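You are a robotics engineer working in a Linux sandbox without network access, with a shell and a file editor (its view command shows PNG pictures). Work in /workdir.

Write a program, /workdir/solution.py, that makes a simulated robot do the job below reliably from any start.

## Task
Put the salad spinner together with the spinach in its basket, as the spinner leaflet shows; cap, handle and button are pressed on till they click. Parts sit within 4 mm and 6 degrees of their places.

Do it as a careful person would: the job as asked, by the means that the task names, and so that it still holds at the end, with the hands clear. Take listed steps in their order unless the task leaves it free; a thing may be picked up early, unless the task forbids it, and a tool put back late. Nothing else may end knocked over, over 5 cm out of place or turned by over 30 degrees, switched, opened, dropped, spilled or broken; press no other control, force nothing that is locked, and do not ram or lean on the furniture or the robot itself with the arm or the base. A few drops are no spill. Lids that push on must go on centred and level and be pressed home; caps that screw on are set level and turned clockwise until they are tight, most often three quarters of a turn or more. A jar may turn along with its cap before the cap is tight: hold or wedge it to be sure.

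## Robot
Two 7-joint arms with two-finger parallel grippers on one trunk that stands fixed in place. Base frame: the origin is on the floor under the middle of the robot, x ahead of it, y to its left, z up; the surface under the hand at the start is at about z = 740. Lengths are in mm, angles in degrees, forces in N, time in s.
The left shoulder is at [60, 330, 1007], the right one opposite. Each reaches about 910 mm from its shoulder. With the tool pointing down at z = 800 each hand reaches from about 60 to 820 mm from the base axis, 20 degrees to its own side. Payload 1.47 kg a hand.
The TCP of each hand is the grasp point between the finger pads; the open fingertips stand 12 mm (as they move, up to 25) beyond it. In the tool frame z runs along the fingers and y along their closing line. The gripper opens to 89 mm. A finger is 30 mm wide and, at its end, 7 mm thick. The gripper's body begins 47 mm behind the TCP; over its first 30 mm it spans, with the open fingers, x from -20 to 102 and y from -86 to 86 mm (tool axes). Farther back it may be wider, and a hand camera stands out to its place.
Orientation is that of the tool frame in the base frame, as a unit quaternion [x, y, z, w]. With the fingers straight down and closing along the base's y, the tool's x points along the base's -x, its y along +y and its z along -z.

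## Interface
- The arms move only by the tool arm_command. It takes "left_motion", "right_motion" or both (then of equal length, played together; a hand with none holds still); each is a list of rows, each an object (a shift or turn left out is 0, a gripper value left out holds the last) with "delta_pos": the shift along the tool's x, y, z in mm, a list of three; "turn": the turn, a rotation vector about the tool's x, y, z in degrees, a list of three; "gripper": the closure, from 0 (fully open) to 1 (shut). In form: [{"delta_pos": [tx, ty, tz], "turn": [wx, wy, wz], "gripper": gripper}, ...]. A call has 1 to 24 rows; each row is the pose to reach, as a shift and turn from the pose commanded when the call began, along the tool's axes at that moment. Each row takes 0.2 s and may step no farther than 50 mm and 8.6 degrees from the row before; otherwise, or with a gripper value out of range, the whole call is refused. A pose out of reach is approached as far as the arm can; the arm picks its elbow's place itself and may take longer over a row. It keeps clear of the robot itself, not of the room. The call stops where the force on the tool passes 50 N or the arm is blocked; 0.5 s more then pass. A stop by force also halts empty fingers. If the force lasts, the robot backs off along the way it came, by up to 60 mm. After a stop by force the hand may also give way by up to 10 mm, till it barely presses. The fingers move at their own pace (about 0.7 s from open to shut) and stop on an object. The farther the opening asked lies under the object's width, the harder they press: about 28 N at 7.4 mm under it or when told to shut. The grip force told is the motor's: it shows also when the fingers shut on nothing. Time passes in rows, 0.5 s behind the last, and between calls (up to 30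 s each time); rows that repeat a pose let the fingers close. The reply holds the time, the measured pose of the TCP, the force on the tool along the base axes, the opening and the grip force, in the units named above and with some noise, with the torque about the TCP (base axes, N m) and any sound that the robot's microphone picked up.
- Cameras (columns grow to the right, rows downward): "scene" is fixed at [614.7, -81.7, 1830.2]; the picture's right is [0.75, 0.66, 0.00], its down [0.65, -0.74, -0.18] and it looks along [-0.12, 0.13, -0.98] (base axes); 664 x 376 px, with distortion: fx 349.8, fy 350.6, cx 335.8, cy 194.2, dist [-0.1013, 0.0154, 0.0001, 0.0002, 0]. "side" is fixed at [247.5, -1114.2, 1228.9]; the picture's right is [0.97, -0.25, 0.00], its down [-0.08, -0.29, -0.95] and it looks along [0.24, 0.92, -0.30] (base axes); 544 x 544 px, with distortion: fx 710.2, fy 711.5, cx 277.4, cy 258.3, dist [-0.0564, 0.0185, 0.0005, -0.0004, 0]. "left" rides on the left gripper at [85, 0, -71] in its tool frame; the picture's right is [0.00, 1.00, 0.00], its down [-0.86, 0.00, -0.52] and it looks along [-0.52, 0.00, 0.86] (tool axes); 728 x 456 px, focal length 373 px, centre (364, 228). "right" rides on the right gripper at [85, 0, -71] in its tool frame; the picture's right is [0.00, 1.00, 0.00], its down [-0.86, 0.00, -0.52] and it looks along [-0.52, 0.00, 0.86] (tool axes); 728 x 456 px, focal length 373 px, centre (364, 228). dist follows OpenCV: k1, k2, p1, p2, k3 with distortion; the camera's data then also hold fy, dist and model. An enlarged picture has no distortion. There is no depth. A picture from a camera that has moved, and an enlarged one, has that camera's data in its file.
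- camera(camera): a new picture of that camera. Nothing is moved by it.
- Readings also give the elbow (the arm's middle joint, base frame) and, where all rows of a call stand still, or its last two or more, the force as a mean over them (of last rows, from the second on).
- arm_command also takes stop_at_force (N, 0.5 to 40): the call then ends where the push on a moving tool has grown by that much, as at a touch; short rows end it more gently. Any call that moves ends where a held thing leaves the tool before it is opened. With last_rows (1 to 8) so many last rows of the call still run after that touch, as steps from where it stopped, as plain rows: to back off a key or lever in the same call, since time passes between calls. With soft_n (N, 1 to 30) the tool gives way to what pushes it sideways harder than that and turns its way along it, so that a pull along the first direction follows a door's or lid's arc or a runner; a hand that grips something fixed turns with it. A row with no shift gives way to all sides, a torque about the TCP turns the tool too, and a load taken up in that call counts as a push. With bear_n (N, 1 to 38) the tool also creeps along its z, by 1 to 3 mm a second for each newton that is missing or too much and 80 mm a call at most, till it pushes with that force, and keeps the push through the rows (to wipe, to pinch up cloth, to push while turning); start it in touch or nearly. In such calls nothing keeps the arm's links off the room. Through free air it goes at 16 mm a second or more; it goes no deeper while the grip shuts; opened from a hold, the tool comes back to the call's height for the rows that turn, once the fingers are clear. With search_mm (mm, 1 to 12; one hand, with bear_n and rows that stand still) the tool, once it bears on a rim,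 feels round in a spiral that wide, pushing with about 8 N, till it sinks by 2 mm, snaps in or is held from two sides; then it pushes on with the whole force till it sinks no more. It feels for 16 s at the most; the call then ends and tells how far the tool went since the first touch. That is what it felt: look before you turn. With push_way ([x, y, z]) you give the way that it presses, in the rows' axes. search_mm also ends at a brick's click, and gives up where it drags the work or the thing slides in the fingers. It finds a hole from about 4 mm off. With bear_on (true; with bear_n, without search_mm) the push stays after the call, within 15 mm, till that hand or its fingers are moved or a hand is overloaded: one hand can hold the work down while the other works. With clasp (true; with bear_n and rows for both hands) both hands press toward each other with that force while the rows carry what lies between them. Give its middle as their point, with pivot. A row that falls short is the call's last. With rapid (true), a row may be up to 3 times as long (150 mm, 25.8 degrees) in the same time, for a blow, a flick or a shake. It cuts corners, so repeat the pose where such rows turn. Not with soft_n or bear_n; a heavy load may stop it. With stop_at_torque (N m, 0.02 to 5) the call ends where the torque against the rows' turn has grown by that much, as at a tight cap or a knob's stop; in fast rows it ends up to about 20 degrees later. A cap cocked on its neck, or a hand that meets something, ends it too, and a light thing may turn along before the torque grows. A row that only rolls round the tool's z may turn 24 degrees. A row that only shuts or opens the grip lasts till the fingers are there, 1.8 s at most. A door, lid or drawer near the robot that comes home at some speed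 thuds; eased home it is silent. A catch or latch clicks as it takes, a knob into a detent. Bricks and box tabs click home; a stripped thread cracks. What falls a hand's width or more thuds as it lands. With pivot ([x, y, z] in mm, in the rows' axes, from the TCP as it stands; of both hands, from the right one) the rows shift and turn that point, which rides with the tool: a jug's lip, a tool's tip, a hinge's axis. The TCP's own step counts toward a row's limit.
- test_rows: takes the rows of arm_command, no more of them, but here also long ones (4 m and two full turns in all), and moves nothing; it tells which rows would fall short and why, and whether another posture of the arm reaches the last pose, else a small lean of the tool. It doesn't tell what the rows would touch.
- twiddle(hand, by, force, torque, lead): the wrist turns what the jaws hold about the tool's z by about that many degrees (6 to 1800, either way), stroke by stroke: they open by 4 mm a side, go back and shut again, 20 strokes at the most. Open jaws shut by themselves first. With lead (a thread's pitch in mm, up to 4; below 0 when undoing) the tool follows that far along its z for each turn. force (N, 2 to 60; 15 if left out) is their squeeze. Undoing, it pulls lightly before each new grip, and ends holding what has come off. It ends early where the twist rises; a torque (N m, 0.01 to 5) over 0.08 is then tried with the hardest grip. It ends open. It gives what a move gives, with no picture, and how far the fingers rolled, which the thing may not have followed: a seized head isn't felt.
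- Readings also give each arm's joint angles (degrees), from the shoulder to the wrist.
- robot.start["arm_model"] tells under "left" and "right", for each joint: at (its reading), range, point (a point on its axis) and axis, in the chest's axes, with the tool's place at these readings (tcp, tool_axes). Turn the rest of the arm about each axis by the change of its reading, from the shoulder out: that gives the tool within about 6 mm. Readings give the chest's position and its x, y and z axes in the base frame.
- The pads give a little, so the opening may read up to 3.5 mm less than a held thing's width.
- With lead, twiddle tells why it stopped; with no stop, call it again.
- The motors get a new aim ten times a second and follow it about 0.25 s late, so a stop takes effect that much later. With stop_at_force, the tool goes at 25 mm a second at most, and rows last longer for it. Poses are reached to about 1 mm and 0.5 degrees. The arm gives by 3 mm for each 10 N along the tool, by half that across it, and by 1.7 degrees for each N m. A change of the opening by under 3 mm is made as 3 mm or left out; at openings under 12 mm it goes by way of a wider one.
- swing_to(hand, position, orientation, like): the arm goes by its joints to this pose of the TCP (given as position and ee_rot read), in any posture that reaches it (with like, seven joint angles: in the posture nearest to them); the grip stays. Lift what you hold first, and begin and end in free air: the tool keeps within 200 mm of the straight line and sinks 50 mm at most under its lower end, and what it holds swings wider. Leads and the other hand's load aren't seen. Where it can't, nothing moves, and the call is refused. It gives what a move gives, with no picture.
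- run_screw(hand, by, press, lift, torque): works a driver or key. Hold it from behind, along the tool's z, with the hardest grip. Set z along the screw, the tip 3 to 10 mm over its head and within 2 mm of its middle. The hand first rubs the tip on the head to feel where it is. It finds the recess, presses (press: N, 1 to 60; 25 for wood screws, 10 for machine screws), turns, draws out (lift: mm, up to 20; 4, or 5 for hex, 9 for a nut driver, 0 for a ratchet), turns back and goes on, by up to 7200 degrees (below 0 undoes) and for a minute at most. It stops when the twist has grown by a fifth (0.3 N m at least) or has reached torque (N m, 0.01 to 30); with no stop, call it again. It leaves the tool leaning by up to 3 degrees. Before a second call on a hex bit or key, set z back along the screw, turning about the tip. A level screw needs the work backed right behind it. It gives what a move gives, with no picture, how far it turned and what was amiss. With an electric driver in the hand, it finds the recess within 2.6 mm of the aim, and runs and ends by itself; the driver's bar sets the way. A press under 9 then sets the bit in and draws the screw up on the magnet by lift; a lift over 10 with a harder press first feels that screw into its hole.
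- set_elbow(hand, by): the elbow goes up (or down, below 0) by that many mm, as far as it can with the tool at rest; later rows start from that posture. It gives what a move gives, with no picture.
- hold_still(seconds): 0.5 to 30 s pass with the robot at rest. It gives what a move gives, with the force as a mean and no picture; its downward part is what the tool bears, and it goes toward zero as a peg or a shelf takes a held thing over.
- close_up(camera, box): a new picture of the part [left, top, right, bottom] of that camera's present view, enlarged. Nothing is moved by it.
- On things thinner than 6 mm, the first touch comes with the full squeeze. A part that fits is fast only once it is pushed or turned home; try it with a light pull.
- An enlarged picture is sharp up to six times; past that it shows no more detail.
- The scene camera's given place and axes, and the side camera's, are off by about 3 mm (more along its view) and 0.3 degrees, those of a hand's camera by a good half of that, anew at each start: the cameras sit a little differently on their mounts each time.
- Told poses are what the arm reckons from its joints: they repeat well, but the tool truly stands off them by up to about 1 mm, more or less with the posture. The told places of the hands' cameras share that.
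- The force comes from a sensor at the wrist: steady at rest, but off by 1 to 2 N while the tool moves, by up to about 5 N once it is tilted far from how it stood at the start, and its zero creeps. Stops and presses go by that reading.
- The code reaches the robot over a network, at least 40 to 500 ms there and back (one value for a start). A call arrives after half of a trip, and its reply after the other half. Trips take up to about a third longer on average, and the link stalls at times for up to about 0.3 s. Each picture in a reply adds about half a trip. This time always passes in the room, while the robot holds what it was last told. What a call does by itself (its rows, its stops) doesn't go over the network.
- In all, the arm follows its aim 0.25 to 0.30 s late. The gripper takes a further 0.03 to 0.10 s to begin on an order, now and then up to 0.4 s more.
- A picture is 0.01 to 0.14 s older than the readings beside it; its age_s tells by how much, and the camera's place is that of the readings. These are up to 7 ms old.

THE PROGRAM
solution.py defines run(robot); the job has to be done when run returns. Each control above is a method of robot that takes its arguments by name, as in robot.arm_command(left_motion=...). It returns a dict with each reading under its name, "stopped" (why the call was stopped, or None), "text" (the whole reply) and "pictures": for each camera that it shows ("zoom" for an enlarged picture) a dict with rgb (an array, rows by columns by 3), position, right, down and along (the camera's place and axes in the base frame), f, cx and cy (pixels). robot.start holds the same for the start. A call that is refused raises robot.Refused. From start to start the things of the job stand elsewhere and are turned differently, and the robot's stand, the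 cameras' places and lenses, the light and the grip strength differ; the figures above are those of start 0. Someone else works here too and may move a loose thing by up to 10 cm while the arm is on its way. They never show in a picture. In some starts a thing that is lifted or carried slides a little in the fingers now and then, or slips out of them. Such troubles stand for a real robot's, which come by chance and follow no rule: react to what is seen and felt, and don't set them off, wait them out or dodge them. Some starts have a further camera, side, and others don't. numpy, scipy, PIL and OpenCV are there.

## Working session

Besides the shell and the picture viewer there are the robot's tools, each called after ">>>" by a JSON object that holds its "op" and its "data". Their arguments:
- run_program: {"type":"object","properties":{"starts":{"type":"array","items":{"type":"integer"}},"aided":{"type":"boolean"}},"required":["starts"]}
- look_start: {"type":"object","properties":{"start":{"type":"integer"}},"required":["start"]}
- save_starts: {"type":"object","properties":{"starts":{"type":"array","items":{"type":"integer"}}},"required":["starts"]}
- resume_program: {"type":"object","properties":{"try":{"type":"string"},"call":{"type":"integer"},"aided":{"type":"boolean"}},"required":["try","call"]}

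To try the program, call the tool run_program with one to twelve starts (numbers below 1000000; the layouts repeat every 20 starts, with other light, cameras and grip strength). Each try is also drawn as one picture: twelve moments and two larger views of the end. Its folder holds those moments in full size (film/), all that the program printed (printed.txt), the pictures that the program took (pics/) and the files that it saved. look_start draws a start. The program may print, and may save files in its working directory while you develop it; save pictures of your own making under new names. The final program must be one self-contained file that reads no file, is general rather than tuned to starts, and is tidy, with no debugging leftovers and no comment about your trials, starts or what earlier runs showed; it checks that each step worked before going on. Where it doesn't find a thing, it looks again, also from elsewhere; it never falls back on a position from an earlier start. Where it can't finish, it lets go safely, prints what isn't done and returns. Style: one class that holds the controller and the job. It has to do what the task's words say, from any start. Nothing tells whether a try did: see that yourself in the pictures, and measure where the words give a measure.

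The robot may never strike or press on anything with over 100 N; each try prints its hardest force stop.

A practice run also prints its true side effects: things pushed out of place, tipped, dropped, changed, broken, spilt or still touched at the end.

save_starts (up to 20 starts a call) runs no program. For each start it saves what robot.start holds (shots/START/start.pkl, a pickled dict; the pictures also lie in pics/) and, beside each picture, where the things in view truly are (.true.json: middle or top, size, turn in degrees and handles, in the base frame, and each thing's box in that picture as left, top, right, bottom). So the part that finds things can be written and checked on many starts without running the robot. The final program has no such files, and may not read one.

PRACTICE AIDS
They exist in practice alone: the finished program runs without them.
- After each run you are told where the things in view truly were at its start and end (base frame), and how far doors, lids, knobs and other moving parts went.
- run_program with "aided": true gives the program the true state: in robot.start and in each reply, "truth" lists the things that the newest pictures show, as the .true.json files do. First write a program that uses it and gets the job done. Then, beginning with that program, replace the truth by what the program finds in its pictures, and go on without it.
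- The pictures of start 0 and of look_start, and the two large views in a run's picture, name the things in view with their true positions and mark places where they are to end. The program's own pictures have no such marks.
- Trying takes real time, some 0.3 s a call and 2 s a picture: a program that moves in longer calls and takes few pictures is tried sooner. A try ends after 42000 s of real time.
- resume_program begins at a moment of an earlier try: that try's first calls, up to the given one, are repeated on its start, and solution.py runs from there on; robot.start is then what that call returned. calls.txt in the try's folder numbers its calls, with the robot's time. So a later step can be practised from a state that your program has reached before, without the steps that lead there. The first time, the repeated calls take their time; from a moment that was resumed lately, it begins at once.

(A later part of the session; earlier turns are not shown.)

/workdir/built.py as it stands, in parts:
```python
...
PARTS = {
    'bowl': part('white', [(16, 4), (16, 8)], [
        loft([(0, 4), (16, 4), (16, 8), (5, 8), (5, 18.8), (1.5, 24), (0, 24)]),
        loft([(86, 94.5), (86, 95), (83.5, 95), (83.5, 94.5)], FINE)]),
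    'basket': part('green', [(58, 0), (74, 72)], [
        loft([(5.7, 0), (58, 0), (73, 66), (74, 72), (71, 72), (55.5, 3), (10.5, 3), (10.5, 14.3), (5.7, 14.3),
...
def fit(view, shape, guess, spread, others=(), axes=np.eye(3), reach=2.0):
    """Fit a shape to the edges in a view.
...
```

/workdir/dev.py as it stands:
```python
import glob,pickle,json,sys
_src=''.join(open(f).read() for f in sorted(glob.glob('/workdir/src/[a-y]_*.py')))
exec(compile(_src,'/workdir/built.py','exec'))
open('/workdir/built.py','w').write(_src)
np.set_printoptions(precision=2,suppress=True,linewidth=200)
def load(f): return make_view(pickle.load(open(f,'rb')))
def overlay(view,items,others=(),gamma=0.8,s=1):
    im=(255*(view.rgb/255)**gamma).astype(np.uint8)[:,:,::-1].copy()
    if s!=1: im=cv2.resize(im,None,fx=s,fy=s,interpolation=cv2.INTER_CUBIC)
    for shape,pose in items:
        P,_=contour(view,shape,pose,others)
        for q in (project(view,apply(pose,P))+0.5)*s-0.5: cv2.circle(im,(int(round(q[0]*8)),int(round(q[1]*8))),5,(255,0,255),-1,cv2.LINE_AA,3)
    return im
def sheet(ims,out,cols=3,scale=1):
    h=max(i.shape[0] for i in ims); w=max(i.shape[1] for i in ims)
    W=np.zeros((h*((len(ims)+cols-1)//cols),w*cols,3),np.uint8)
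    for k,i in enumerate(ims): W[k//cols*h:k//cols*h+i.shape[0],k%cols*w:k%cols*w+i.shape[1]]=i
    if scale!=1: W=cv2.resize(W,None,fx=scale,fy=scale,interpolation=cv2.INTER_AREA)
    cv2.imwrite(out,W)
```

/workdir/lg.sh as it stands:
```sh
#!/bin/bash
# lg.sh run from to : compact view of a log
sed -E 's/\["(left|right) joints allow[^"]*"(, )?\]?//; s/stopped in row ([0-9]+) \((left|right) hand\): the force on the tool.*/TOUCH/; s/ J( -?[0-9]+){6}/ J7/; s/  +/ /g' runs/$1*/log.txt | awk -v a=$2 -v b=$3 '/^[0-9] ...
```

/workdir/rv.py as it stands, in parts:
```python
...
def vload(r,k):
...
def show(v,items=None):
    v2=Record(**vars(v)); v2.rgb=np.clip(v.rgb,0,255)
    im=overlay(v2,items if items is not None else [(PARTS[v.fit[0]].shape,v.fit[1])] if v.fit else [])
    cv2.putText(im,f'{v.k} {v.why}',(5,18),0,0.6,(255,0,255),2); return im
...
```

View /workdir/runs/025_start5/film.png

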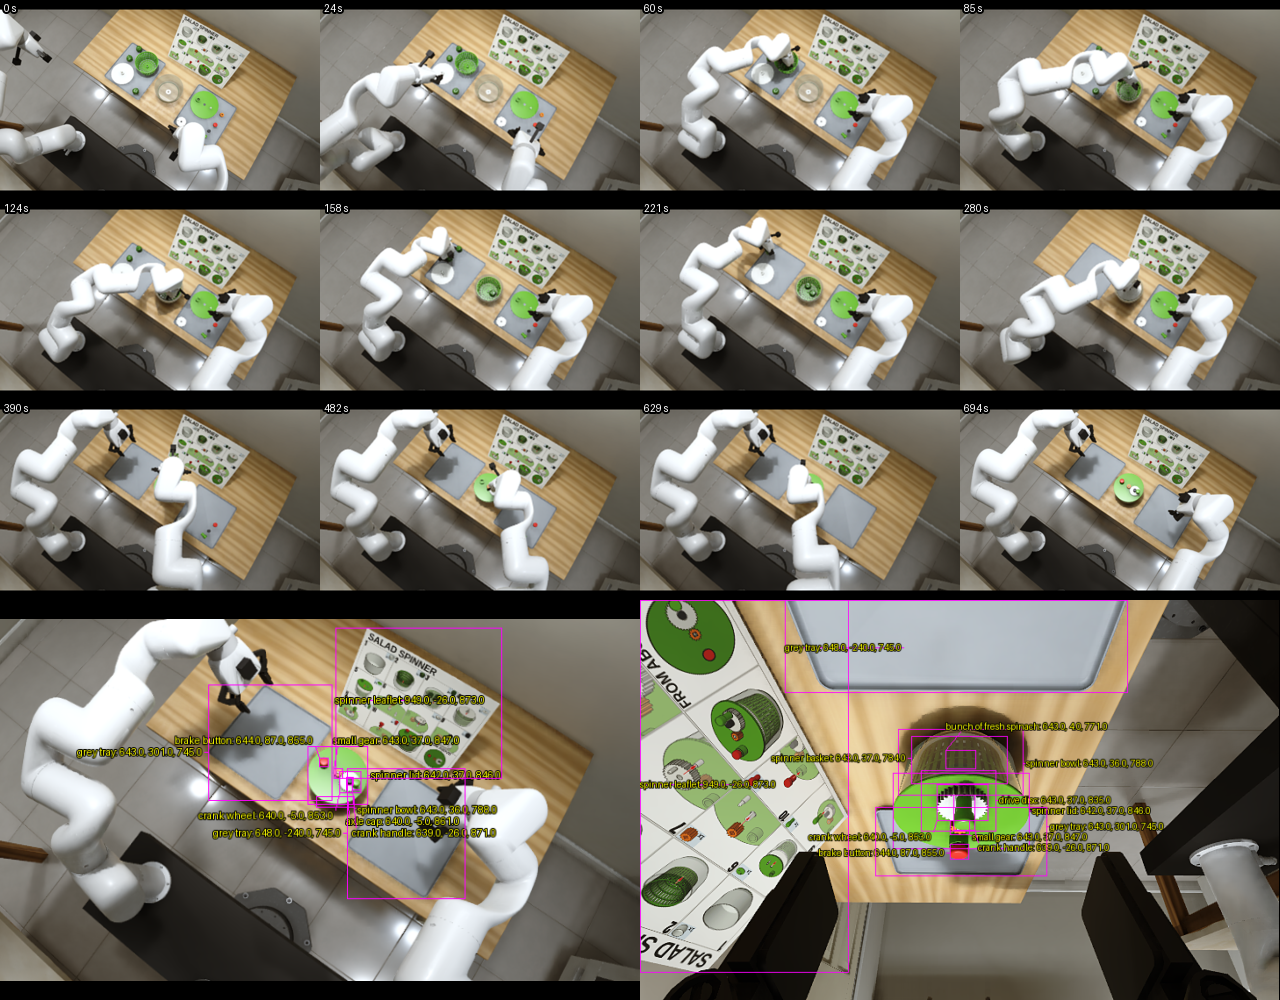

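>>> {"op": "run_program", "data": {"starts": [0,1,3,7,8,9], "aided": true}}

```text
start 0: the program ran to its end; ended at 662 s after 368 calls; force stops 0; side effects: none; picture: runs/026_start0/film.png
truly, at the start (base frame, mm): spinner bowl middle [584.0, 96.0, 788.0], turned -92.0 degrees; spinner basket middle [614.0, 298.0, 780.0], turned -90.0 degrees; bunch of fresh spinach middle [659.0, 424.0, 764.0], turned 21.0 degrees; bunch of fresh spinach middle [588.0, 425.0, 764.0], turned -30.0 degrees; bunch of fresh spinach middle [449.0, 229.0, 764.0], turned -46.0 degrees; drive disc middle [480.0, 402.0, 765.0], turned -90.0 degrees; spinner lid middle [601.0, -148.0, 760.0], turned -90.0 degrees; small gear middle [545.0, -300.0, 752.0], turned 61.0 degrees; crank wheel middle [459.0, -154.0, 757.0], turned -159.0 degrees; axle cap middle [655.0, -282.0, 751.0], turned 177.0 degrees; crank handle middle [411.0, -278.0, 755.0], turned -115.0 degrees; brake button middle [459.0, -322.0, 759.0], turned 1.0 degrees; grey tray middle [548.0, -190.0, 745.0], turned -90.0 degrees; grey tray middle [548.0, 350.0, 745.0], turned -90.0 degrees
truly, at the end (base frame, mm): spinner bowl middle [584.0, 95.0, 788.0], turned -91.0 degrees; spinner basket middle [583.0, 94.0, 784.0], turned -89.0 degrees; bunch of fresh spinach middle [557.0, 113.0, 771.0], turned -10.0 degrees; bunch of fresh spinach middle [614.0, 105.0, 771.0], turned -61.0 degrees; bunch of fresh spinach middle [584.0, 64.0, 771.0], turned -61.0 degrees; drive disc middle [583.0, 94.0, 835.0], turned -90.0 degrees; spinner lid middle [583.0, 94.0, 846.0], turned -90.0 degrees; small gear middle [583.0, 94.0, 847.0], turned 90.0 degrees; crank wheel middle [584.0, 51.0, 853.0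], turned -91.0 degrees; axle cap middle [583.0, 52.0, 861.0], turned -154.0 degrees; crank handle middle [583.0, 31.0, 871.0], turned 143.0 degrees; brake button middle [583.0, 144.0, 855.0], turned 0.0 degrees; grey tray middle [548.0, 350.0, 745.0], turned -90.0 degrees; grey tray middle [548.0, -190.0, 745.0], turned -90.0 degrees; spinner leaflet middle [843.0, 119.0, 873.0], turned -84.0 degrees
The salad spinner is together.

start 1: the program ran to its end; ended at 756 s after 402 calls; force stops 0; side effects: none; picture: runs/026_start1/film.png
truly, at the start (base frame, mm): spinner bowl middle [579.0, 27.0, 788.0], turned -76.0 degrees; spinner basket middle [649.0, 251.0, 780.0], turned -89.0 degrees; bunch of fresh spinach middle [687.0, 399.0, 764.0], turned -89.0 degrees; bunch of fresh spinach middle [620.0, 378.0, 764.0], turned -29.0 degrees; bunch of fresh spinach middle [527.0, 207.0, 764.0], turned -111.0 degrees; drive disc middle [512.0, 352.0, 765.0], turned -89.0 degrees; spinner lid middle [651.0, -198.0, 760.0], turned -90.0 degrees; small gear middle [693.0, -368.0, 752.0], turned -113.0 degrees; crank wheel middle [498.0, -132.0, 757.0], turned -132.0 degrees; axle cap middle [523.0, -267.0, 751.0], turned 145.0 degrees; crank handle middle [463.0, -258.0, 755.0], turned -117.0 degrees; brake button middle [573.0, -340.0, 759.0], turned -94.0 degrees; grey tray middle [598.0, -240.0, 745.0], turned -90.0 degrees; grey tray middle [582.0, 302.0, 745.0], turned -89.0 degrees
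truly, at the end (base frame, mm): spinner bowl middle [578.0, 26.0, 788.0], turned -75.0 degrees; spinner basket middle [578.0, 25.0, 784.0], turned -88.0 degrees; bunch of fresh spinach middle [605.0, 48.0, 771.0], turned -119.0 degrees; bunch of fresh spinach middle [550.0, 39.0, 771.0], turned -58.0 degrees; bunch of fresh spinach middle [578.0, -6.0, 771.0], turned -130.0 degrees; drive disc middle [579.0, 26.0, 835.0], turned -90.0 degrees; spinner lid middle [578.0, 25.0, 846.0], turned -87.0 degrees; small gear middle [579.0, 26.0, 847.0], turned -89.0 degrees; crank wheel middle [580.0, -17.0, 853.0], turned -85.0 degrees; axle cap middle [580.0, -18.0, 861.0], turned 148.0 degrees; crank handle middle [582.0, -38.0, 871.0], turned -85.0 degrees; brake button middle [576.0, 75.0, 855.0], turned -92.0 degrees; grey tray middle [598.0, -240.0, 745.0], turned -90.0 degrees; grey tray middle [582.0, 302.0, 745.0], turned -89.0 degrees; spinner leaflet middle [902.0, -8.0, 873.0], turned -80.0 degrees
Trying again: the wheel is not seen on its seat.
Trying again: there is no way to take the cap.
The salad spinner is together.

start 3: the program ran to its end; ended at 692 s after 354 calls; force stops 0; side effects: none; picture: runs/026_start3/film.png
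truly, at the start (base frame, mm): spinner bowl middle [620.0, 25.0, 788.0], turned -95.0 degrees; spinner basket middle [651.0, 256.0, 780.0], turned -85.0 degrees; bunch of fresh spinach middle [681.0, 406.0, 764.0], turned -85.0 degrees; bunch of fresh spinach middle [615.0, 381.0, 764.0], turned -25.0 degrees; bunch of fresh spinach middle [528.0, 210.0, 764.0], turned 118.0 degrees; drive disc middle [509.0, 349.0, 765.0], turned -85.0 degrees; spinner lid middle [651.0, -198.0, 760.0], turned -90.0 degrees; small gear middle [587.0, -338.0, 752.0], turned -128.0 degrees; crank wheel middle [491.0, -133.0, 757.0], turned -120.0 degrees; axle cap middle [633.0, -340.0, 751.0], turned -90.0 degrees; crank handle middle [532.0, -249.0, 755.0], turned -153.0 degrees; brake button middle [681.0, -348.0, 759.0], turned 99.0 degrees; grey tray middle [598.0, -240.0, 745.0], turned -90.0 degrees; grey tray middle [581.0, 303.0, 745.0], turned -85.0 degrees
truly, at the end (base frame, mm): spinner bowl middle [621.0, 25.0, 788.0], turned -95.0 degrees; spinner basket middle [620.0, 25.0, 784.0], turned -84.0 degrees; bunch of fresh spinach middle [600.0, 50.0, 771.0], turned -122.0 degrees; bunch of fresh spinach middle [651.0, 31.0, 771.0], turned -57.0 degrees; bunch of fresh spinach middle [600.0, -5.0, 771.0], turned -134.0 degrees; drive disc middle [621.0, 25.0, 835.0], turned -90.0 degrees; spinner lid middle [619.0, 25.0, 846.0], turned -90.0 degrees; small gear middle [620.0, 26.0, 847.0], turned -90.0 degrees; crank wheel middle [619.0, -18.0, 853.0], turned -89.0 degrees; axle cap middle [619.0, -17.0, 861.0], turned -30.0 degrees; crank handle middle [619.0, -38.0, 871.0], turned -46.0 degrees; brake button middle [619.0, 75.0, 855.0], turned 129.0 degrees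; grey tray middle [598.0, -240.0, 745.0], turned -90.0 degrees; grey tray middle [581.0, 302.0, 745.0], turned -85.0 degrees; spinner leaflet middle [878.0, 135.0, 873.0], turned -86.0 degrees
Trying again: the spinach has slipped out of the fingers.
Trying again: the spinach has slipped out of the fingers.
The salad spinner is together.

start 7: the program ran to its end; ended at 595 s after 370 calls; force stops 0; side effects: none; picture: runs/026_start7/film.png
truly, at the start (base frame, mm): spinner bowl middle [407.0, -25.0, 788.0], turned 169.0 degrees; spinner basket middle [502.0, 197.0, 780.0], turned -88.0 degrees; bunch of fresh spinach middle [540.0, 345.0, 764.0], turned -88.0 degrees; bunch of fresh spinach middle [472.0, 324.0, 764.0], turned -28.0 degrees; bunch of fresh spinach middle [357.0, 169.0, 764.0], turned 81.0 degrees; drive disc middle [365.0, 298.0, 765.0], turned -88.0 degrees; spinner lid middle [501.0, -248.0, 760.0], turned -90.0 degrees; small gear middle [541.0, -389.0, 752.0], turned -168.0 degrees; crank wheel middle [338.0, -215.0, 757.0], turned -143.0 degrees; axle cap middle [501.0, -411.0, 751.0], turned 165.0 degrees; crank handle middle [321.0, -267.0, 755.0], turned 101.0 degrees; brake button middle [358.0, -416.0, 759.0], turned 49.0 degrees; grey tray middle [448.0, -290.0, 745.0], turned -90.0 degrees; spinner leaflet middle [742.0, 12.0, 873.0], turned -92.0 degrees; grey tray middle [434.0, 247.0, 745.0], turned -88.0 degrees
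truly, at the end (base frame, mm): spinner bowl middle [407.0, -25.0, 788.0], turned 169.0 degrees; spinner basket middle [408.0, -25.0, 784.0], turned -89.0 degrees; bunch of fresh spinach middle [407.0, -57.0, 771.0], turned -135.0 degrees; bunch of fresh spinach middle [381.0, -11.0, 771.0], turned -73.0 degrees; bunch of fresh spinach middle [431.0, -4.0, 771.0], turned 66.0 degrees; drive disc middle [408.0, -26.0, 835.0], turned -90.0 degrees; spinner lid middle [407.0, -26.0, 846.0], turned -91.0 degrees; small gear middle [408.0, -26.0, 847.0], turned -180.0 degrees; crank wheel middle [406.0, -69.0, 853.0], turned -87.0 degrees; axle cap middle [406.0, -69.0, 861.0], turned -147.0 degrees; crank handle middle [407.0, -90.0, 871.0], turned 133.0 degrees; brake button middle [407.0, 24.0, 855.0], turned 48.0 degrees; grey tray middle [447.0, -290.0, 745.0], turned -90.0 degrees; grey tray middle [434.0, 247.0, 745.0], turned -88.0 degrees; spinner leaflet middle [742.0, 12.0, 873.0], turned -92.0 degrees
Trying again: the spinach is no longer where it was.
The salad spinner is together.

start 8: the program ran to its end; ended at 691 s after 425 calls; force stops 0; side effects: none; picture: runs/026_start8/film.png
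truly, at the start (base frame, mm): spinner bowl middle [565.0, 113.0, 788.0], turned -89.0 degrees; spinner basket middle [614.0, 348.0, 780.0], turned -90.0 degrees; bunch of fresh spinach middle [674.0, 520.0, 764.0], turned -17.0 degrees; bunch of fresh spinach middle [588.0, 475.0, 764.0], turned -30.0 degrees; bunch of fresh spinach middle [468.0, 330.0, 764.0], turned -77.0 degrees; drive disc middle [480.0, 452.0, 765.0], turned -90.0 degrees; spinner lid middle [597.0, -103.0, 760.0], turned -89.0 degrees; small gear middle [635.0, -220.0, 752.0], turned -57.0 degrees; crank wheel middle [451.0, -37.0, 757.0], turned 68.0 degrees; axle cap middle [547.0, -261.0, 751.0], turned -24.0 degrees; crank handle middle [464.0, -139.0, 755.0], turned 133.0 degrees; brake button middle [451.0, -276.0, 759.0], turned 58.0 degrees; grey tray middle [544.0, -146.0, 745.0], turned -89.0 degrees; grey tray middle [548.0, 400.0, 745.0], turned -90.0 degrees
truly, at the end (base frame, mm): spinner bowl middle [565.0, 113.0, 788.0], turned -89.0 degrees; spinner basket middle [565.0, 113.0, 784.0], turned -90.0 degrees; bunch of fresh spinach middle [588.0, 135.0, 771.0], turned -56.0 degrees; bunch of fresh spinach middle [537.0, 123.0, 771.0], turned -74.0 degrees; bunch of fresh spinach middle [566.0, 83.0, 771.0], turned -106.0 degrees; drive disc middle [566.0, 112.0, 835.0], turned -91.0 degrees; spinner lid middle [565.0, 112.0, 846.0], turned -93.0 degrees; small gear middle [566.0, 112.0, 847.0], turned -91.0 degrees; crank wheel middle [564.0, 69.0, 853.0], turned -93.0 degrees; axle cap middle [563.0, 69.0, 861.0], turned -12.0 degrees; crank handle middle [562.0, 49.0, 871.0], turned 156.0 degrees; brake button middle [567.0, 162.0, 855.0], turned 161.0 degrees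; grey tray middle [544.0, -146.0, 745.0], turned -89.0 degrees; grey tray middle [548.0, 400.0, 745.0], turned -90.0 degrees; spinner leaflet middle [818.0, 94.0, 873.0], turned -91.0 degrees
Trying again: the disc has slipped out of the fingers.
Trying again: the disc has slipped out of the fingers.
Trying again: the wheel has slipped out of the fingers.
Trying again: the handle does not go onto its seat.
The salad spinner is together.

start 9: the program ran to its end; ended at 654 s after 376 calls; force stops 0; side effects: none; picture: runs/026_start9/film.png
truly, at the start (base frame, mm): spinner bowl middle [611.0, 83.0, 788.0], turned -95.0 degrees; spinner basket middle [714.0, 298.0, 780.0], turned -90.0 degrees; bunch of fresh spinach middle [759.0, 461.0, 764.0], turned 106.0 degrees; bunch of fresh spinach middle [688.0, 425.0, 764.0], turned -30.0 degrees; bunch of fresh spinach middle [597.0, 256.0, 764.0], turned 143.0 degrees; drive disc middle [580.0, 402.0, 765.0], turned -90.0 degrees; spinner lid middle [678.0, -142.0, 760.0], turned -88.0 degrees; small gear middle [751.0, -292.0, 752.0], turned -6.0 degrees; crank wheel middle [524.0, -110.0, 757.0], turned -48.0 degrees; axle cap middle [636.0, -289.0, 751.0], turned 121.0 degrees; crank handle middle [518.0, -201.0, 755.0], turned -53.0 degrees; brake button middle [571.0, -289.0, 759.0], turned -88.0 degrees
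truly, at the end (base frame, mm): spinner bowl middle [611.0, 84.0, 788.0], turned -95.0 degrees; spinner basket middle [612.0, 84.0, 784.0], turned -90.0 degrees; bunch of fresh spinach middle [587.0, 101.0, 771.0], turned -89.0 degrees; bunch of fresh spinach middle [612.0, 54.0, 771.0], turned -61.0 degrees; bunch of fresh spinach middle [639.0, 100.0, 771.0], turned 129.0 degrees; drive disc middle [612.0, 84.0, 835.0], turned -90.0 degrees; spinner lid middle [610.0, 84.0, 846.0], turned -93.0 degrees; small gear middle [612.0, 84.0, 847.0], turned 91.0 degrees; crank wheel middle [608.0, 42.0, 853.0], turned -97.0 degrees; axle cap middle [608.0, 42.0, 861.0], turned 149.0 degrees; crank handle middle [606.0, 21.0, 871.0], turned -85.0 degrees; brake button middle [613.0, 134.0, 855.0], turned -30.0 degrees; grey tray middle [648.0, 350.0, 745.0], turned -90.0 degrees; grey tray middle [627.0, -186.0, 745.0], turned -88.0 degrees
Trying again: the spinach is no longer where it was.
Trying again: the handle does not go onto its seat.
The salad spinner is together.
```

```bash
cd /workdir && cp -r src src_026 && for s in 0 1 3 7 8 9; do echo == $s; grep -E "^(DROP|DONE|NOTDONE|PRINT|cpu)" runs/026_start$s/log.txt | grep -v "DONE True spinach" | cut -c1-130; done
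```

```text
== 0
DONE True basket z 748.0 err [-0.3  0.6  0. ] yaw 0.0 lean 0.0/0 true [584.0, 95.0, 784.0]
DONE True disc z 814.0 err [0.  1.4 0.5] yaw -0.0 lean 0.0/0 true [583.0, 94.0, 835.0]
DONE True lid z 829.0 err [ 0.3  0.3 -0.5] yaw 0.2 lean 0.0/0 true [583.0, 94.0, 846.0]
DONE True gear z 839.0 err [-0.3 -0.4  0. ] yaw -0.1 lean 0.0/0 true [583.0, 94.0, 847.0]
DONE True wheel z 839.0 err [ 0.5 -0.6 -0.5] yaw 0.2 lean 0.0/0 true [583.0, 52.0, 853.0]
DONE True cap z 854.0 err [-0.6  0.3 -0.5] yaw 0.0 lean 0.0/0 true [584.0, 51.0, 862.0]
DONE True handle z 853.0 err [ 0.4 -0.1 -1. ] yaw 0.0 lean 0.0/0 true [582.0, 31.0, 872.0]
DONE True button z 841.0 err [ 0.3 -0.2  0. ] yaw 0.0 lean 0.0/0 true [584.0, 143.0, 856.0]
PRINT The salad spinner is together.
cpu 28.463893603 calls 368
== 1
DONE True basket z 748.0 err [-0.7 -0.3  0. ] yaw 0.0 lean 0.0/0 true [579.0, 26.0, 784.0]
DONE True disc z 814.0 err [-0.1 -0.2  0.5] yaw 2.3 lean 0.0/0 true [579.0, 27.0, 835.0]
DONE True lid z 829.0 err [ 1.   0.4 -0.5] yaw -0.2 lean 0.0/0 true [580.0, 27.0, 846.0]
DONE True gear z 839.0 err [-0.2  0.7  0. ] yaw 0.2 lean 0.0/0 true [580.0, 26.0, 847.0]
NOTDONE True wheel z 838.4 err [ 0.1 -0.2 -1.1] yaw 0.1 lean 0.5/0 true [581.0, -16.0, 853.0]
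PRINT Trying again: the wheel is not seen on its seat.
NOTDONE True wheel z 838.3 err [-0.3 -0.4 -1.2] yaw -0.1 lean 0.5/0 true [581.0, -16.0, 853.0]
DONE True wheel z 839.0 err [-0.4  0.4 -0.5] yaw 0.1 lean 0.0/0 true [581.0, -17.0, 853.0]
PRINT Trying again: there is no way to take the cap.
DONE True cap z 854.0 err [ 0.9  0.  -0.5] yaw 0.0 lean 0.0/0 true [580.0, -17.0, 862.0]
DONE True handle z 853.0 err [-0.1 -0.5 -1. ] yaw 0.0 lean 0.0/0 true [582.0, -38.0, 872.0]
DONE True button z 841.0 err [0.5 0.3 0. ] yaw 0.0 lean 0.0/0 true [576.0, 75.0, 856.0]
PRINT The salad spinner is together.
cpu 36.304552184 calls 402
== 3
DONE True basket z 748.0 err [ 0.4 -0.2  0. ] yaw 0.0 lean 0.0/0 true [620.0, 25.0, 784.0]
PRINT Trying again: the spinach has slipped out of the fingers.
PRINT Trying again: the spinach has slipped out of the fingers.
DONE True disc z 814.0 err [1.4 0.5 0.5] yaw -0.2 lean 0.0/0 true [621.0, 25.0, 835.0]
DONE True lid z 829.0 err [-0.2 -0.2 -0.5] yaw 0.1 lean 0.0/0 true [622.0, 25.0, 846.0]
DONE True gear z 839.0 err [ 0.4 -0.4  0. ] yaw 0.2 lean 0.0/0 true [622.0, 25.0, 847.0]
DONE True wheel z 839.0 err [-0.3 -0.4 -0.5] yaw 0.2 lean 0.0/0 true [622.0, -17.0, 853.0]
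DONE True cap z 854.0 err [ 0.1 -0.5  0.5] yaw 0.0 lean 0.0/0 true [620.0, -17.0, 861.0]
DONE True handle z 853.0 err [-0.1 -1.  -1. ] yaw 0.0 lean 0.0/0 true [621.0, -38.0, 872.0]
DONE True button z 841.0 err [-0.2 -0.3  0. ] yaw 0.0 lean 0.0/0 true [621.0, 74.0, 856.0]
PRINT The salad spinner is together.
cpu 28.94472309 calls 354
== 7
DONE True basket z 748.0 err [-0.8 -0.5  0. ] yaw 0.0 lean 0.0/0 true [408.0, -25.0, 784.0]
PRINT Trying again: the spinach is no longer where it was.
DONE True disc z 814.0 err [-0.1  0.4  0.5] yaw 0.4 lean 0.0/0 true [408.0, -26.0, 835.0]
DONE True lid z 829.0 err [ 0.2 -0.3 -0.5] yaw -0.6 lean 0.0/0 true [408.0, -26.0, 846.0]
DONE True gear z 839.0 err [ 0.5 -0.8  0. ] yaw -0.6 lean 0.0/0 true [408.0, -25.0, 847.0]
DONE True wheel z 839.0 err [ 0.  -0.1 -0.5] yaw -0.4 lean 0.0/0 true [408.0, -68.0, 853.0]
DONE True cap z 854.0 err [ 0.3  0.  -0.5] yaw 0.0 lean 0.0/0 true [407.0, -68.0, 862.0]
DONE True handle z 853.0 err [-0.1  0.3 -1. ] yaw 0.0 lean 0.0/0 true [407.0, -90.0, 872.0]
DONE True button z 841.0 err [ 0.7 -0.1  0. ] yaw 0.0 lean 0.0/0 true [407.0, 24.0, 856.0]
PRINT The salad spinner is together.
cpu 31.034575462 calls 370
== 8
DONE True basket z 748.0 err [-0.5 -0.9  0. ] yaw 0.0 lean 0.0/0 true [565.0, 113.0, 784.0]
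PRINT Trying again: the disc has slipped out of the fingers.
PRINT Trying again: the disc has slipped out of the fingers.
DONE True disc z 814.0 err [-0.5 -0.9  0.5] yaw 1.4 lean 0.0/0 true [565.0, 113.0, 835.0]
DONE True lid z 829.0 err [ 0.6 -0.3 -0.5] yaw 0.3 lean 0.0/0 true [566.0, 114.0, 846.0]
DONE True gear z 839.0 err [-0.3 -0.   0. ] yaw 0.2 lean 0.0/0 true [567.0, 112.0, 847.0]
PRINT Trying again: the wheel has slipped out of the fingers.
DONE True wheel z 839.0 err [ 0.6  0.2 -0.5] yaw 0.5 lean 0.0/0 true [564.0, 69.0, 853.0]
DONE True cap z 854.0 err [ 0.7  0.4 -0.5] yaw 0.0 lean 0.0/0 true [564.0, 68.0, 862.0]
PRINT Trying again: the handle does not go onto its seat.
DONE True handle z 853.0 err [ 0.6 -0.5 -1. ] yaw 0.0 lean 0.0/0 true [562.0, 48.0, 872.0]
DONE True button z 841.0 err [-0.3 -0.1  0. ] yaw 0.0 lean 0.0/0 true [569.0, 161.0, 856.0]
PRINT The salad spinner is together.
cpu 69.238919249 calls 425
== 9
DONE True basket z 748.0 err [-0.   0.2  0. ] yaw 0.0 lean 0.0/0 true [612.0, 83.0, 784.0]
PRINT Trying again: the spinach is no longer where it was.
DONE True disc z 814.0 err [-0.1 -0.9  0.5] yaw 0.3 lean 0.0/0 true [612.0, 83.0, 835.0]
DONE True lid z 829.0 err [-0.1  0.6 -0.5] yaw 0.6 lean 0.0/0 true [613.0, 83.0, 846.0]
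DONE True gear z 839.0 err [-0.  -0.2  0. ] yaw 0.2 lean 0.0/0 true [613.0, 84.0, 847.0]
DONE True wheel z 839.0 err [-0.3 -0.3 -0.5] yaw 0.3 lean 0.0/0 true [610.0, 41.0, 853.0]
DONE True cap z 854.0 err [-0.2 -0.1 -0.5] yaw 0.0 lean 0.0/0 true [611.0, 40.0, 862.0]
PRINT Trying again: the handle does not go onto its seat.
DONE True handle z 853.0 err [-0.3 -1.7 -1. ] yaw 0.0 lean 0.0/0 true [606.0, 21.0, 872.0]
DONE True button z 841.0 err [0.2 0.4 0. ] yaw 0.0 lean 0.0/0 true [613.0, 134.0, 856.0]
PRINT The salad spinner is together.
cpu 28.851299475999998 calls 376
```

```bash
cd /workdir && for s in 9 8; do n=$(grep -B400 "handle does not go" runs/026_start$s/log.txt | grep -E "^[0-9]+ " | tail -1 | cut -d' ' -f1); echo == $s $n; ./lg.sh 026_start$s $((n-22)) $((n+22)) 170; done
```

```text
== 9 300
278 468s r gauge_base/look_at/travel/set_fingers 1 [598.2 41.1 988.3] yaw 180 lean 21 F [-0.2 0.1 -0.1] o 88.8 0.0 J7 51 
 MEASURE inspect gauge_base wheel #76 score 0.81 z 837.9 err [-0.7 -0.6 -1.6] yaw 0.5 lean 0.1/0 true [610.0, 40.0, 853.0]
280 471s r find/look_at/travel 8 [ 482.1 -201.5 1039.5] yaw -180 lean 31 F [-0.2 0.1 0.5] o 88.8 0.1 J7 28 
 SPOTS search handle #77 40 0.71@512,-196 0.25@522,-213 0.03@486,-216 0.03@484,-163 0.03@487,-240 
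 SPOTS identify handle #78 10 0.64@512,-196 
 MEASURE pose_near identify handle #78 score 0.34 z 744.1 err [-5.2 8. 7.1] yaw 0.0 lean 0.0/84 true [516.0, -202.0, 755.0]
 MEASURE pose_near identify handle #78 score 0.86 z 752.7 err [ 0.1 0.4 -0.8] yaw 0.0 lean 85.2/84 true [516.0, -202.0, 755.0]
 SPOTS review button #77 5 1.00@571,-288 
283 477s r take/travel 18 [ 507.4 -189. 898.7] yaw -52 lean 0 F [0.1 0. 0.2] o 88.8 0.1 J7 -110 
284 478s r take/travel/set_fingers 1 [ 507. -188.9 898.9] yaw -52 lean 0 F [-0.5 -0.2 0.1] o 32.6 0.0 J7 -110 
285 483s r take/travel/feel 19 [ 506.9 -189.9 806.8] yaw -52 lean 1 F [-0.1 -0.1 -0.2] o 32.6 0.2 J7 -112 
 MEASURE inspect take handle #79 score 0.73 z 751.4 err [ 1.1 -0.9 -1.8] yaw 0.0 lean 84.2/84 true [516.0, -202.0, 755.0]
287 484s r take 2 [ 507.6 -190.8 802.4] yaw -53 lean 1 F [-0.2 0. -0.1] o 32.6 0.1 J7 -114 
288 488s r take/feel 13 [ 507.5 -190.7 769.5] yaw -52 lean 1 F [-0.3 -0.1 0. ] o 32.6 0.2 J7 -114 
289 489s r take/grasp/set_fingers 1 [ 507.7 -190.6 769.8] yaw -52 lean 1 F [-0.4 0. 0.3] o 22.6 27.6 J7 -114 
290 490s r take/rise 3 [ 507.8 -190.4 790.1] yaw -52 lean 0 F [-0.3 -0.2 -0.1] o 22.6 28.0 J7 -114 
291 491s r put/travel 1 [ 507.4 -190.6 793.9] yaw -52 lean 1 F [-0.6 -0.2 -0.4] o 22.6 27.7 J7 -113 
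292 495s r put/travel 15 [612.6 -0.7 929.1] yaw -77 lean 85 F [ 0.2 0.3 -0.2] o 22.6 28.0 J7 -130 
 MEASURE measure_hold put handle #80 score 0.70 z 894.8 err [ 0.5 0.1 -1.2] yaw 0.0 lean 0.5/1 true [609.0, 13.0, 914.0]
 MEASURE sight_seat run wheel #81 score 0.36 z 839.0 err [-0. -3.7 -0.5] yaw 0.5 lean 0.0/0 true [610.0, 40.0, 853.0]
 SEAT handle #81 True z 839.0 err [-0. -3.7 -0.5] yaw 0.5 lean 0.0/0 true [610.0, 40.0, 853.0]
295 497s r put 1 [611.7 2.7 925.4] yaw -77 lean 84 F [ 0.4 0.5 -0.2] o 22.6 28.5 J7 -131 
296 498s r put 2 [612.1 0.6 920.9] yaw -77 lean 84 F [ 0.2 0.2 -0.2] o 22.6 27.9 J7 -131 
297 501s r put/insert/feel 20 [612.1 1.8 899.7] yaw -77 lean 84 F [0.5 0.6 0.4] o 22.6 28.0 J7 -132 ['TOUCH']
298 504s r put/insert/bear 8 [612.4 1.9 899.5] yaw -77 lean 85 F [ 0.2 -0.7 7.1] o 22.6 28.1 J7 -133 bear_n=7 
299 506s r put/insert/bear 8 [611.3 1.4 899.7] yaw -77 lean 85 F [0.2 0.6 0.4] o 22.6 28.0 J7 -132 bear_n=1 
300 507s r put/insert/rise 3 [611.3 0.8 925.2] yaw -77 lean 85 F [ 0.1 0.4 -0.2] o 22.6 27.7 J7 -130 
PRINT Trying again: the handle does not go onto its seat.
301 508s r put/travel 1 [613.3 -2.7 927.3] yaw -78 lean 84 F [ 0.5 0.4 -0.5] o 22.6 28.1 J7 -130 
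 MEASURE measure_hold put handle #82 score 0.66 z 893.0 err [ 0.4 -0.2 -1. ] yaw 0.0 lean 0.1/0 true [610.0, 11.0, 912.0]
 MEASURE sight_seat run wheel #83 score 0.17 z 839.0 err [ 0.6 -4.8 -0.5] yaw 0.5 lean 0.0/0 true [609.0, 40.0, 853.0]
 SEAT handle #83 False z 839.0 err [ 1. -3.7 -0.5] yaw 0.5 lean 0.0/0 true [609.0, 40.0, 853.0]
 MEASURE bowl_near watch_spinner bowl #84 score 0.53 z 739.9 err [ 0.4 -1.7 -0.6] yaw 0.0 lean 0.0/0 true [611.0, 83.0, 788.0]
305 511s r put 1 [612.4 1.8 924.2] yaw -77 lean 84 F [ 0.4 0.5 -0.3] o 22.6 27.8 J7 -130 
306 512s r put 2 [612. 1.8 919.6] yaw -78 lean 84 F [ 0.5 0.5 -0.1] o 22.6 28.2 J7 -131 
307 515s r put/insert/feel 20 [611.8 2.3 900.2] yaw -78 lean 84 F [0.6 0.5 0.4] o 22.6 27.8 J7 -133 ['TOUCH']
308 517s r put/insert/bear 8 [612. 2.5 900. ] yaw -78 lean 85 F [ 0.1 -0.6 7. ] o 22.6 27.9 J7 -133 bear_n=7 
309 520s r put/insert/bear 8 [611.7 1.8 899.8] yaw -77 lean 84 F [0.5 0.6 0.3] o 22.6 27.4 J7 -132 bear_n=1 
310 529s r put/insert/bear 8 [609. 7.1 887.4] yaw -77 lean 85 F [0.2 0.2 1.4] o 22.6 27.9 J7 -134 bear_n=7 search_mm=4 ['the right tool went since the first touch: [-2.8,
311 531s r put/insert/bear 8 [609. 7.1 887.4] yaw -77 lean 85 F [0.3 0.4 0.3] o 22.6 28.0 J7 -134 bear_n=1 
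312 532s r put/let_go/set_fingers 1 [609. 7.1 887.3] yaw -77 lean 85 F [ 0.4 0.6 -0.5] o 31.8 0.1 J7 -134 
313 534s r put/let_go/rise 4 [609.3 7.1 917.8] yaw -77 lean 85 F [ 0.2 0.4 -0.4] o 31.8 0.0 J7 -131 
314 535s r confirm/look_at/travel 1 [608.9 7.3 935.3] yaw -77 lean 85 F [ 0.2 0.2 -0.1] o 31.8 0.2 J7 -130 
315 538s r confirm/look_at/travel 10 [609.7 6.7 976.9] yaw -90 lean 16 F [-0.1 0. -0.1] o 31.8 0.0 J7 -69 
316 539s r confirm/look_at/travel/set_fingers 1 [609.6 6.9 976.9] yaw -90 lean 16 F [ 0.3 0.1 -0.2] o 88.4 0.0 J7 -69 
 MEASURE inspect confirm handle #85 score 0.52 z 853.1 err [-0.2 -1.1 -0.9] yaw 0.0 lean 1.7/0 true [606.0, 21.0, 872.0]
DONE True handle z 853.0 err [-0.3 -1.7 -1. ] yaw 0.0 lean 0.0/0 true [606.0, 21.0, 872.0]
318 541s r press/travel 3 [605.4 18.9 933.6] yaw -90 lean 0 F [ 0.1 0.1 -0.2] o 88.4 0.0 J7 -59 
319 543s r press/travel/set_fingers 1 [605.2 19. 933.6] yaw -90 lean 0 F [ 0. 0.2 -0.1] o 0.0 23.0 J7 -59 
320 544s r press 3 [605.4 18.9 924.8] yaw -90 lean 0 F [ 0.1 -0.1 -0.1] o 0.0 22.9 J7 -59 
321 546s r press/feel 9 [606.2 19.8 914.1] yaw -90 lean 0 F [0.2 0.1 0.6] o 0.0 22.7 J7 -59 ['TOUCH']
322 548s r press/bear 8 [606.6 20.1 914. ] yaw -90 lean 0 F [-0.9 -0.5 4.2] o 0.0 21.4 J7 -59 bear_n=4 
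== 8 353
331 535s r gauge_base/look_at/travel/set_fingers 1 [551.1 69.2 987. ] yaw -180 lean 21 F [ 0.8 -0.5 0.1] o 88.7 0.0 J7 45 
 MEASURE inspect gauge_base wheel #91 score 0.83 z 837.9 err [ 0.3 0.2 -1.6] yaw -0.4 lean 0.1/0 true [564.0, 68.0, 853.0]
333 538s r find/look_at/travel 8 [ 428.9 -138.5 1038.8] yaw -180 lean 31 F [ 1. -0.6 0.3] o 88.7 0.0 J7 62 
 SPOTS search handle #92 40 0.71@465,-146 0.23@450,-131 0.00@427,-170 0.00@427,-148 0.00@492,-126 
 SPOTS identify handle #93 10 0.66@465,-146 
 MEASURE pose_near identify handle #93 score 0.34 z 744.1 err [ 6.6 -6.2 7.1] yaw 0.0 lean 0.0/82 true [461.0, -142.0, 755.0]
 MEASURE pose_near identify handle #93 score 0.83 z 752.6 err [ 0.6 0.5 -0.8] yaw 0.0 lean 84.9/82 true [461.0, -142.0, 755.0]
 SPOTS review button #92 5 0.97@451,-275 
336 541s r take/travel 8 [ 470.9 -154. 899.8] yaw 130 lean 0 F [ 0.4 -0.7 0.7] o 88.7 0.0 J7 73 
337 542s r take/travel/set_fingers 1 [ 470.6 -154.2 899.6] yaw 130 lean 0 F [ 0.4 -0.6 0.3] o 31.9 0.2 J7 73 
338 547s r take/travel/feel 19 [ 471.7 -153.8 806.9] yaw 130 lean 0 F [ 0.6 -0.4 -0.1] o 31.9 0.0 J7 62 
 MEASURE inspect take handle #94 score 0.82 z 751.2 err [-0.6 0.4 -1.4] yaw 0.0 lean 82.4/82 true [461.0, -142.0, 755.0]
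340 548s r take 2 [ 469.9 -152.5 802.4] yaw 130 lean 3 F [ 0.7 -1.6 0. ] o 31.9 0.0 J7 65 
341 551s r take/feel 13 [ 470. -153.2 771. ] yaw 131 lean 3 F [ 0.9 -0.7 0. ] o 31.9 0.2 J7 60 
342 552s r take/grasp/set_fingers 1 [ 470. -153.2 771.3] yaw 131 lean 3 F [ 0.6 -0.9 0.3] o 22.9 27.5 J7 60 
343 554s r take/rise 3 [ 469.3 -153.1 791.3] yaw 131 lean 3 F [ 0.6 -1.1 -0.3] o 22.9 27.8 J7 63 
344 554s r put/travel 1 [ 470.1 -152.3 795.6] yaw 131 lean 3 F [ 0.9 -1.3 -0.5] o 22.9 28.0 J7 64 
345 558s r put/travel 15 [551.5 60.6 928.5] yaw 133 lean 85 F [ 2.2 -0.6 -0.1] o 22.9 28.1 J7 110 
 MEASURE measure_hold put handle #95 score 0.79 z 893.1 err [ 1. -0.6 -0.9] yaw 0.0 lean 0.5/0 true [561.0, 50.0, 912.0]
 MEASURE sight_seat run wheel #96 score 0.36 z 839.0 err [-0.2 3.3 -0.5] yaw -0.4 lean 0.0/0 true [564.0, 68.0, 853.0]
 SEAT handle #96 True z 839.0 err [-0.2 3.3 -0.5] yaw -0.4 lean 0.0/0 true [564.0, 68.0, 853.0]
348 559s r put 1 [551.5 61.7 925. ] yaw 134 lean 85 F [ 1.9 -1.1 -0.1] o 22.9 27.9 J7 111 
349 560s r put 2 [553. 61.4 920.7] yaw 134 lean 84 F [ 2.1 -0.8 0.3] o 22.9 27.9 J7 111 
350 564s r put/insert/feel 20 [553.6 61.1 901.4] yaw 133 lean 84 F [ 2.4 -0.6 0.6] o 22.9 27.7 J7 112 ['TOUCH']
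351 566s r put/insert/bear 8 [552.7 61.5 901. ] yaw 133 lean 85 F [2.3 0.2 6.1] o 22.9 27.8 J7 112 bear_n=7 
352 568s r put/insert/bear 8 [552.5 61.2 901.1] yaw 133 lean 85 F [ 2.3 -1. 0.6] o 22.9 27.6 J7 112 bear_n=1 
353 569s r put/insert/rise 3 [552.5 61.2 926.2] yaw 133 lean 85 F [ 2.1 -0.8 0.2] o 22.9 28.0 J7 110 
PRINT Trying again: the handle does not go onto its seat.
354 570s r put/travel 1 [549.4 63.8 928.6] yaw 133 lean 85 F [ 2. -0.9 -0.2] o 22.9 27.9 J7 110 
 MEASURE measure_hold put handle #97 score 0.79 z 893.6 err [ 0.7 -0.9 -0.4] yaw 0.0 lean 0.6/0 true [559.0, 54.0, 912.0]
 MEASURE sight_seat run wheel #98 score 0.25 z 839.0 err [-1.9 2.8 -0.5] yaw 0.6 lean 0.0/0 true [564.0, 68.0, 853.0]
 SEAT handle #98 False z 839.0 err [-0.2 3.3 -0.5] yaw 0.6 lean 0.0/0 true [564.0, 68.0, 853.0]
 MEASURE bowl_near watch_spinner bowl #99 score 0.47 z 740.0 err [ 0.2 -3.4 -0.5] yaw 0.0 lean 0.0/0 true [565.0, 113.0, 788.0]
 MEASURE watch_spinner put lid #100 score 0.84 z 829.7 err [-0.3 -1.2 0.2] yaw 0.5 lean 0.0/0 true [566.0, 111.0, 846.0]
359 572s r put 1 [552.4 60.2 925.3] yaw 134 lean 84 F [ 2.1 -0.8 0. ] o 22.9 28.1 J7 111 
360 574s r put 2 [552.7 58.2 920.9] yaw 133 lean 84 F [ 2.2 -1.2 0.3] o 22.9 28.0 J7 110 
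361 578s r put/insert/feel 20 [552.7 58.1 888.6] yaw 133 lean 84 F [ 2.4 -0.5 1.2] o 22.9 28.1 J7 113 ['TOUCH']
362 579s r put/let_go/set_fingers 1 [552.7 58. 888.5] yaw 133 lean 84 F [ 2.1 -0.7 0.2] o 31.9 0.0 J7 113 
363 580s r put/let_go/rise 4 [552. 58.3 918.9] yaw 133 lean 84 F [ 2. -0.7 0.2] o 31.9 0.1 J7 111 
364 581s r confirm/look_at/travel 1 [552.2 58.2 934.5] yaw 133 lean 84 F [ 2. -0.7 0.1] o 31.9 0.0 J7 110 
365 584s r confirm/look_at/travel 10 [554.2 52.9 977.2] yaw 150 lean 16 F [ 0.9 -1.1 0.4] o 31.9 0.1 J7 66 
366 585s r confirm/look_at/travel/set_fingers 1 [554.3 52.8 977. ] yaw 150 lean 16 F [ 1.2 -1. 0.4] o 88.7 0.0 J7 66 
 MEASURE inspect confirm handle #101 score 0.81 z 854.3 err [ 0.6 -0.6 0.3] yaw 0.0 lean 0.3/0 true [562.0, 48.0, 872.0]
DONE True handle z 853.0 err [ 0.6 -0.5 -1. ] yaw 0.0 lean 0.0/0 true [562.0, 48.0, 872.0]
368 587s r press/travel 3 [562.8 48.2 933.4] yaw 150 lean 0 F [ 0.6 -1. 0. ] o 88.7 0.0 J7 56 
369 588s r press/travel/set_fingers 1 [562.9 48.1 933.6] yaw 150 lean 0 F [ 0.5 -1.1 0.1] o 0.0 19.1 J7 56 
370 589s r press 3 [562. 47.1 924.8] yaw 150 lean 0 F [ 0.5 -0.9 0.1] o 0.0 18.4 J7 56 
371 592s r press/feel 9 [562.7 47.2 914.3] yaw 150 lean 0 F [ 0.6 -0.9 0.7] o 0.0 22.7 J7 56 ['TOUCH']
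372 594s r press/bear 8 [563.4 47.6 914. ] yaw 150 lean 0 F [-0.1 -1.5 3.3] o 0.0 21.6 J7 56 bear_n=4 
373 596s r press/bear 8 [563.5 47.7 913.9] yaw 150 lean 0 F [-0.5 -1.4 8.5] o 0.0 21.9 J7 56 bear_n=8 
374 598s r press/bear 8 [563.2 47.2 913. ] yaw 150 lean 0 F [ 1. -1.1 13.5] o 0.0 22.3 J7 56 bear_n=14 ['heard: snap']
375 600s r press/bear 8 [563. 47.2 913.1] yaw 150 lean 0 F [ 1.9 -0.8 8.4] o 0.0 22.4 J7 56 bear_n=8 
```

```bash
cd /workdir && grep -H -B1 "SEAT " runs/02[356]*/log.txt | grep -A1 MEASURE | grep -v "^--" | paste - - | sed -E 's/runs\///; s/\/log.txt.*score/ score/; s/ z [0-9.]+ err.*SEAT/ SEAT/; s/ z [0-9.]+//; s/lean.*//' | awk '{print $5, $0}' | sort -s -k1,1 | cut -d' ' -f2- | column -c 200; cat > sv.py <<'E'
from rv import *
def seatview(r,k):
    v=vload(r,k); return show(v,[(PARTS['wheel'].key,v.fit[1])])
ims=[seatview(*a) for a in [('026_start9',81),('026_start8',96),('025_start5',90),('026_start8',98)]]
sheet(ims,'/workdir/v.png',2,0.9)
E
python3 sv.py
```

```text
bash: column: command not found
```

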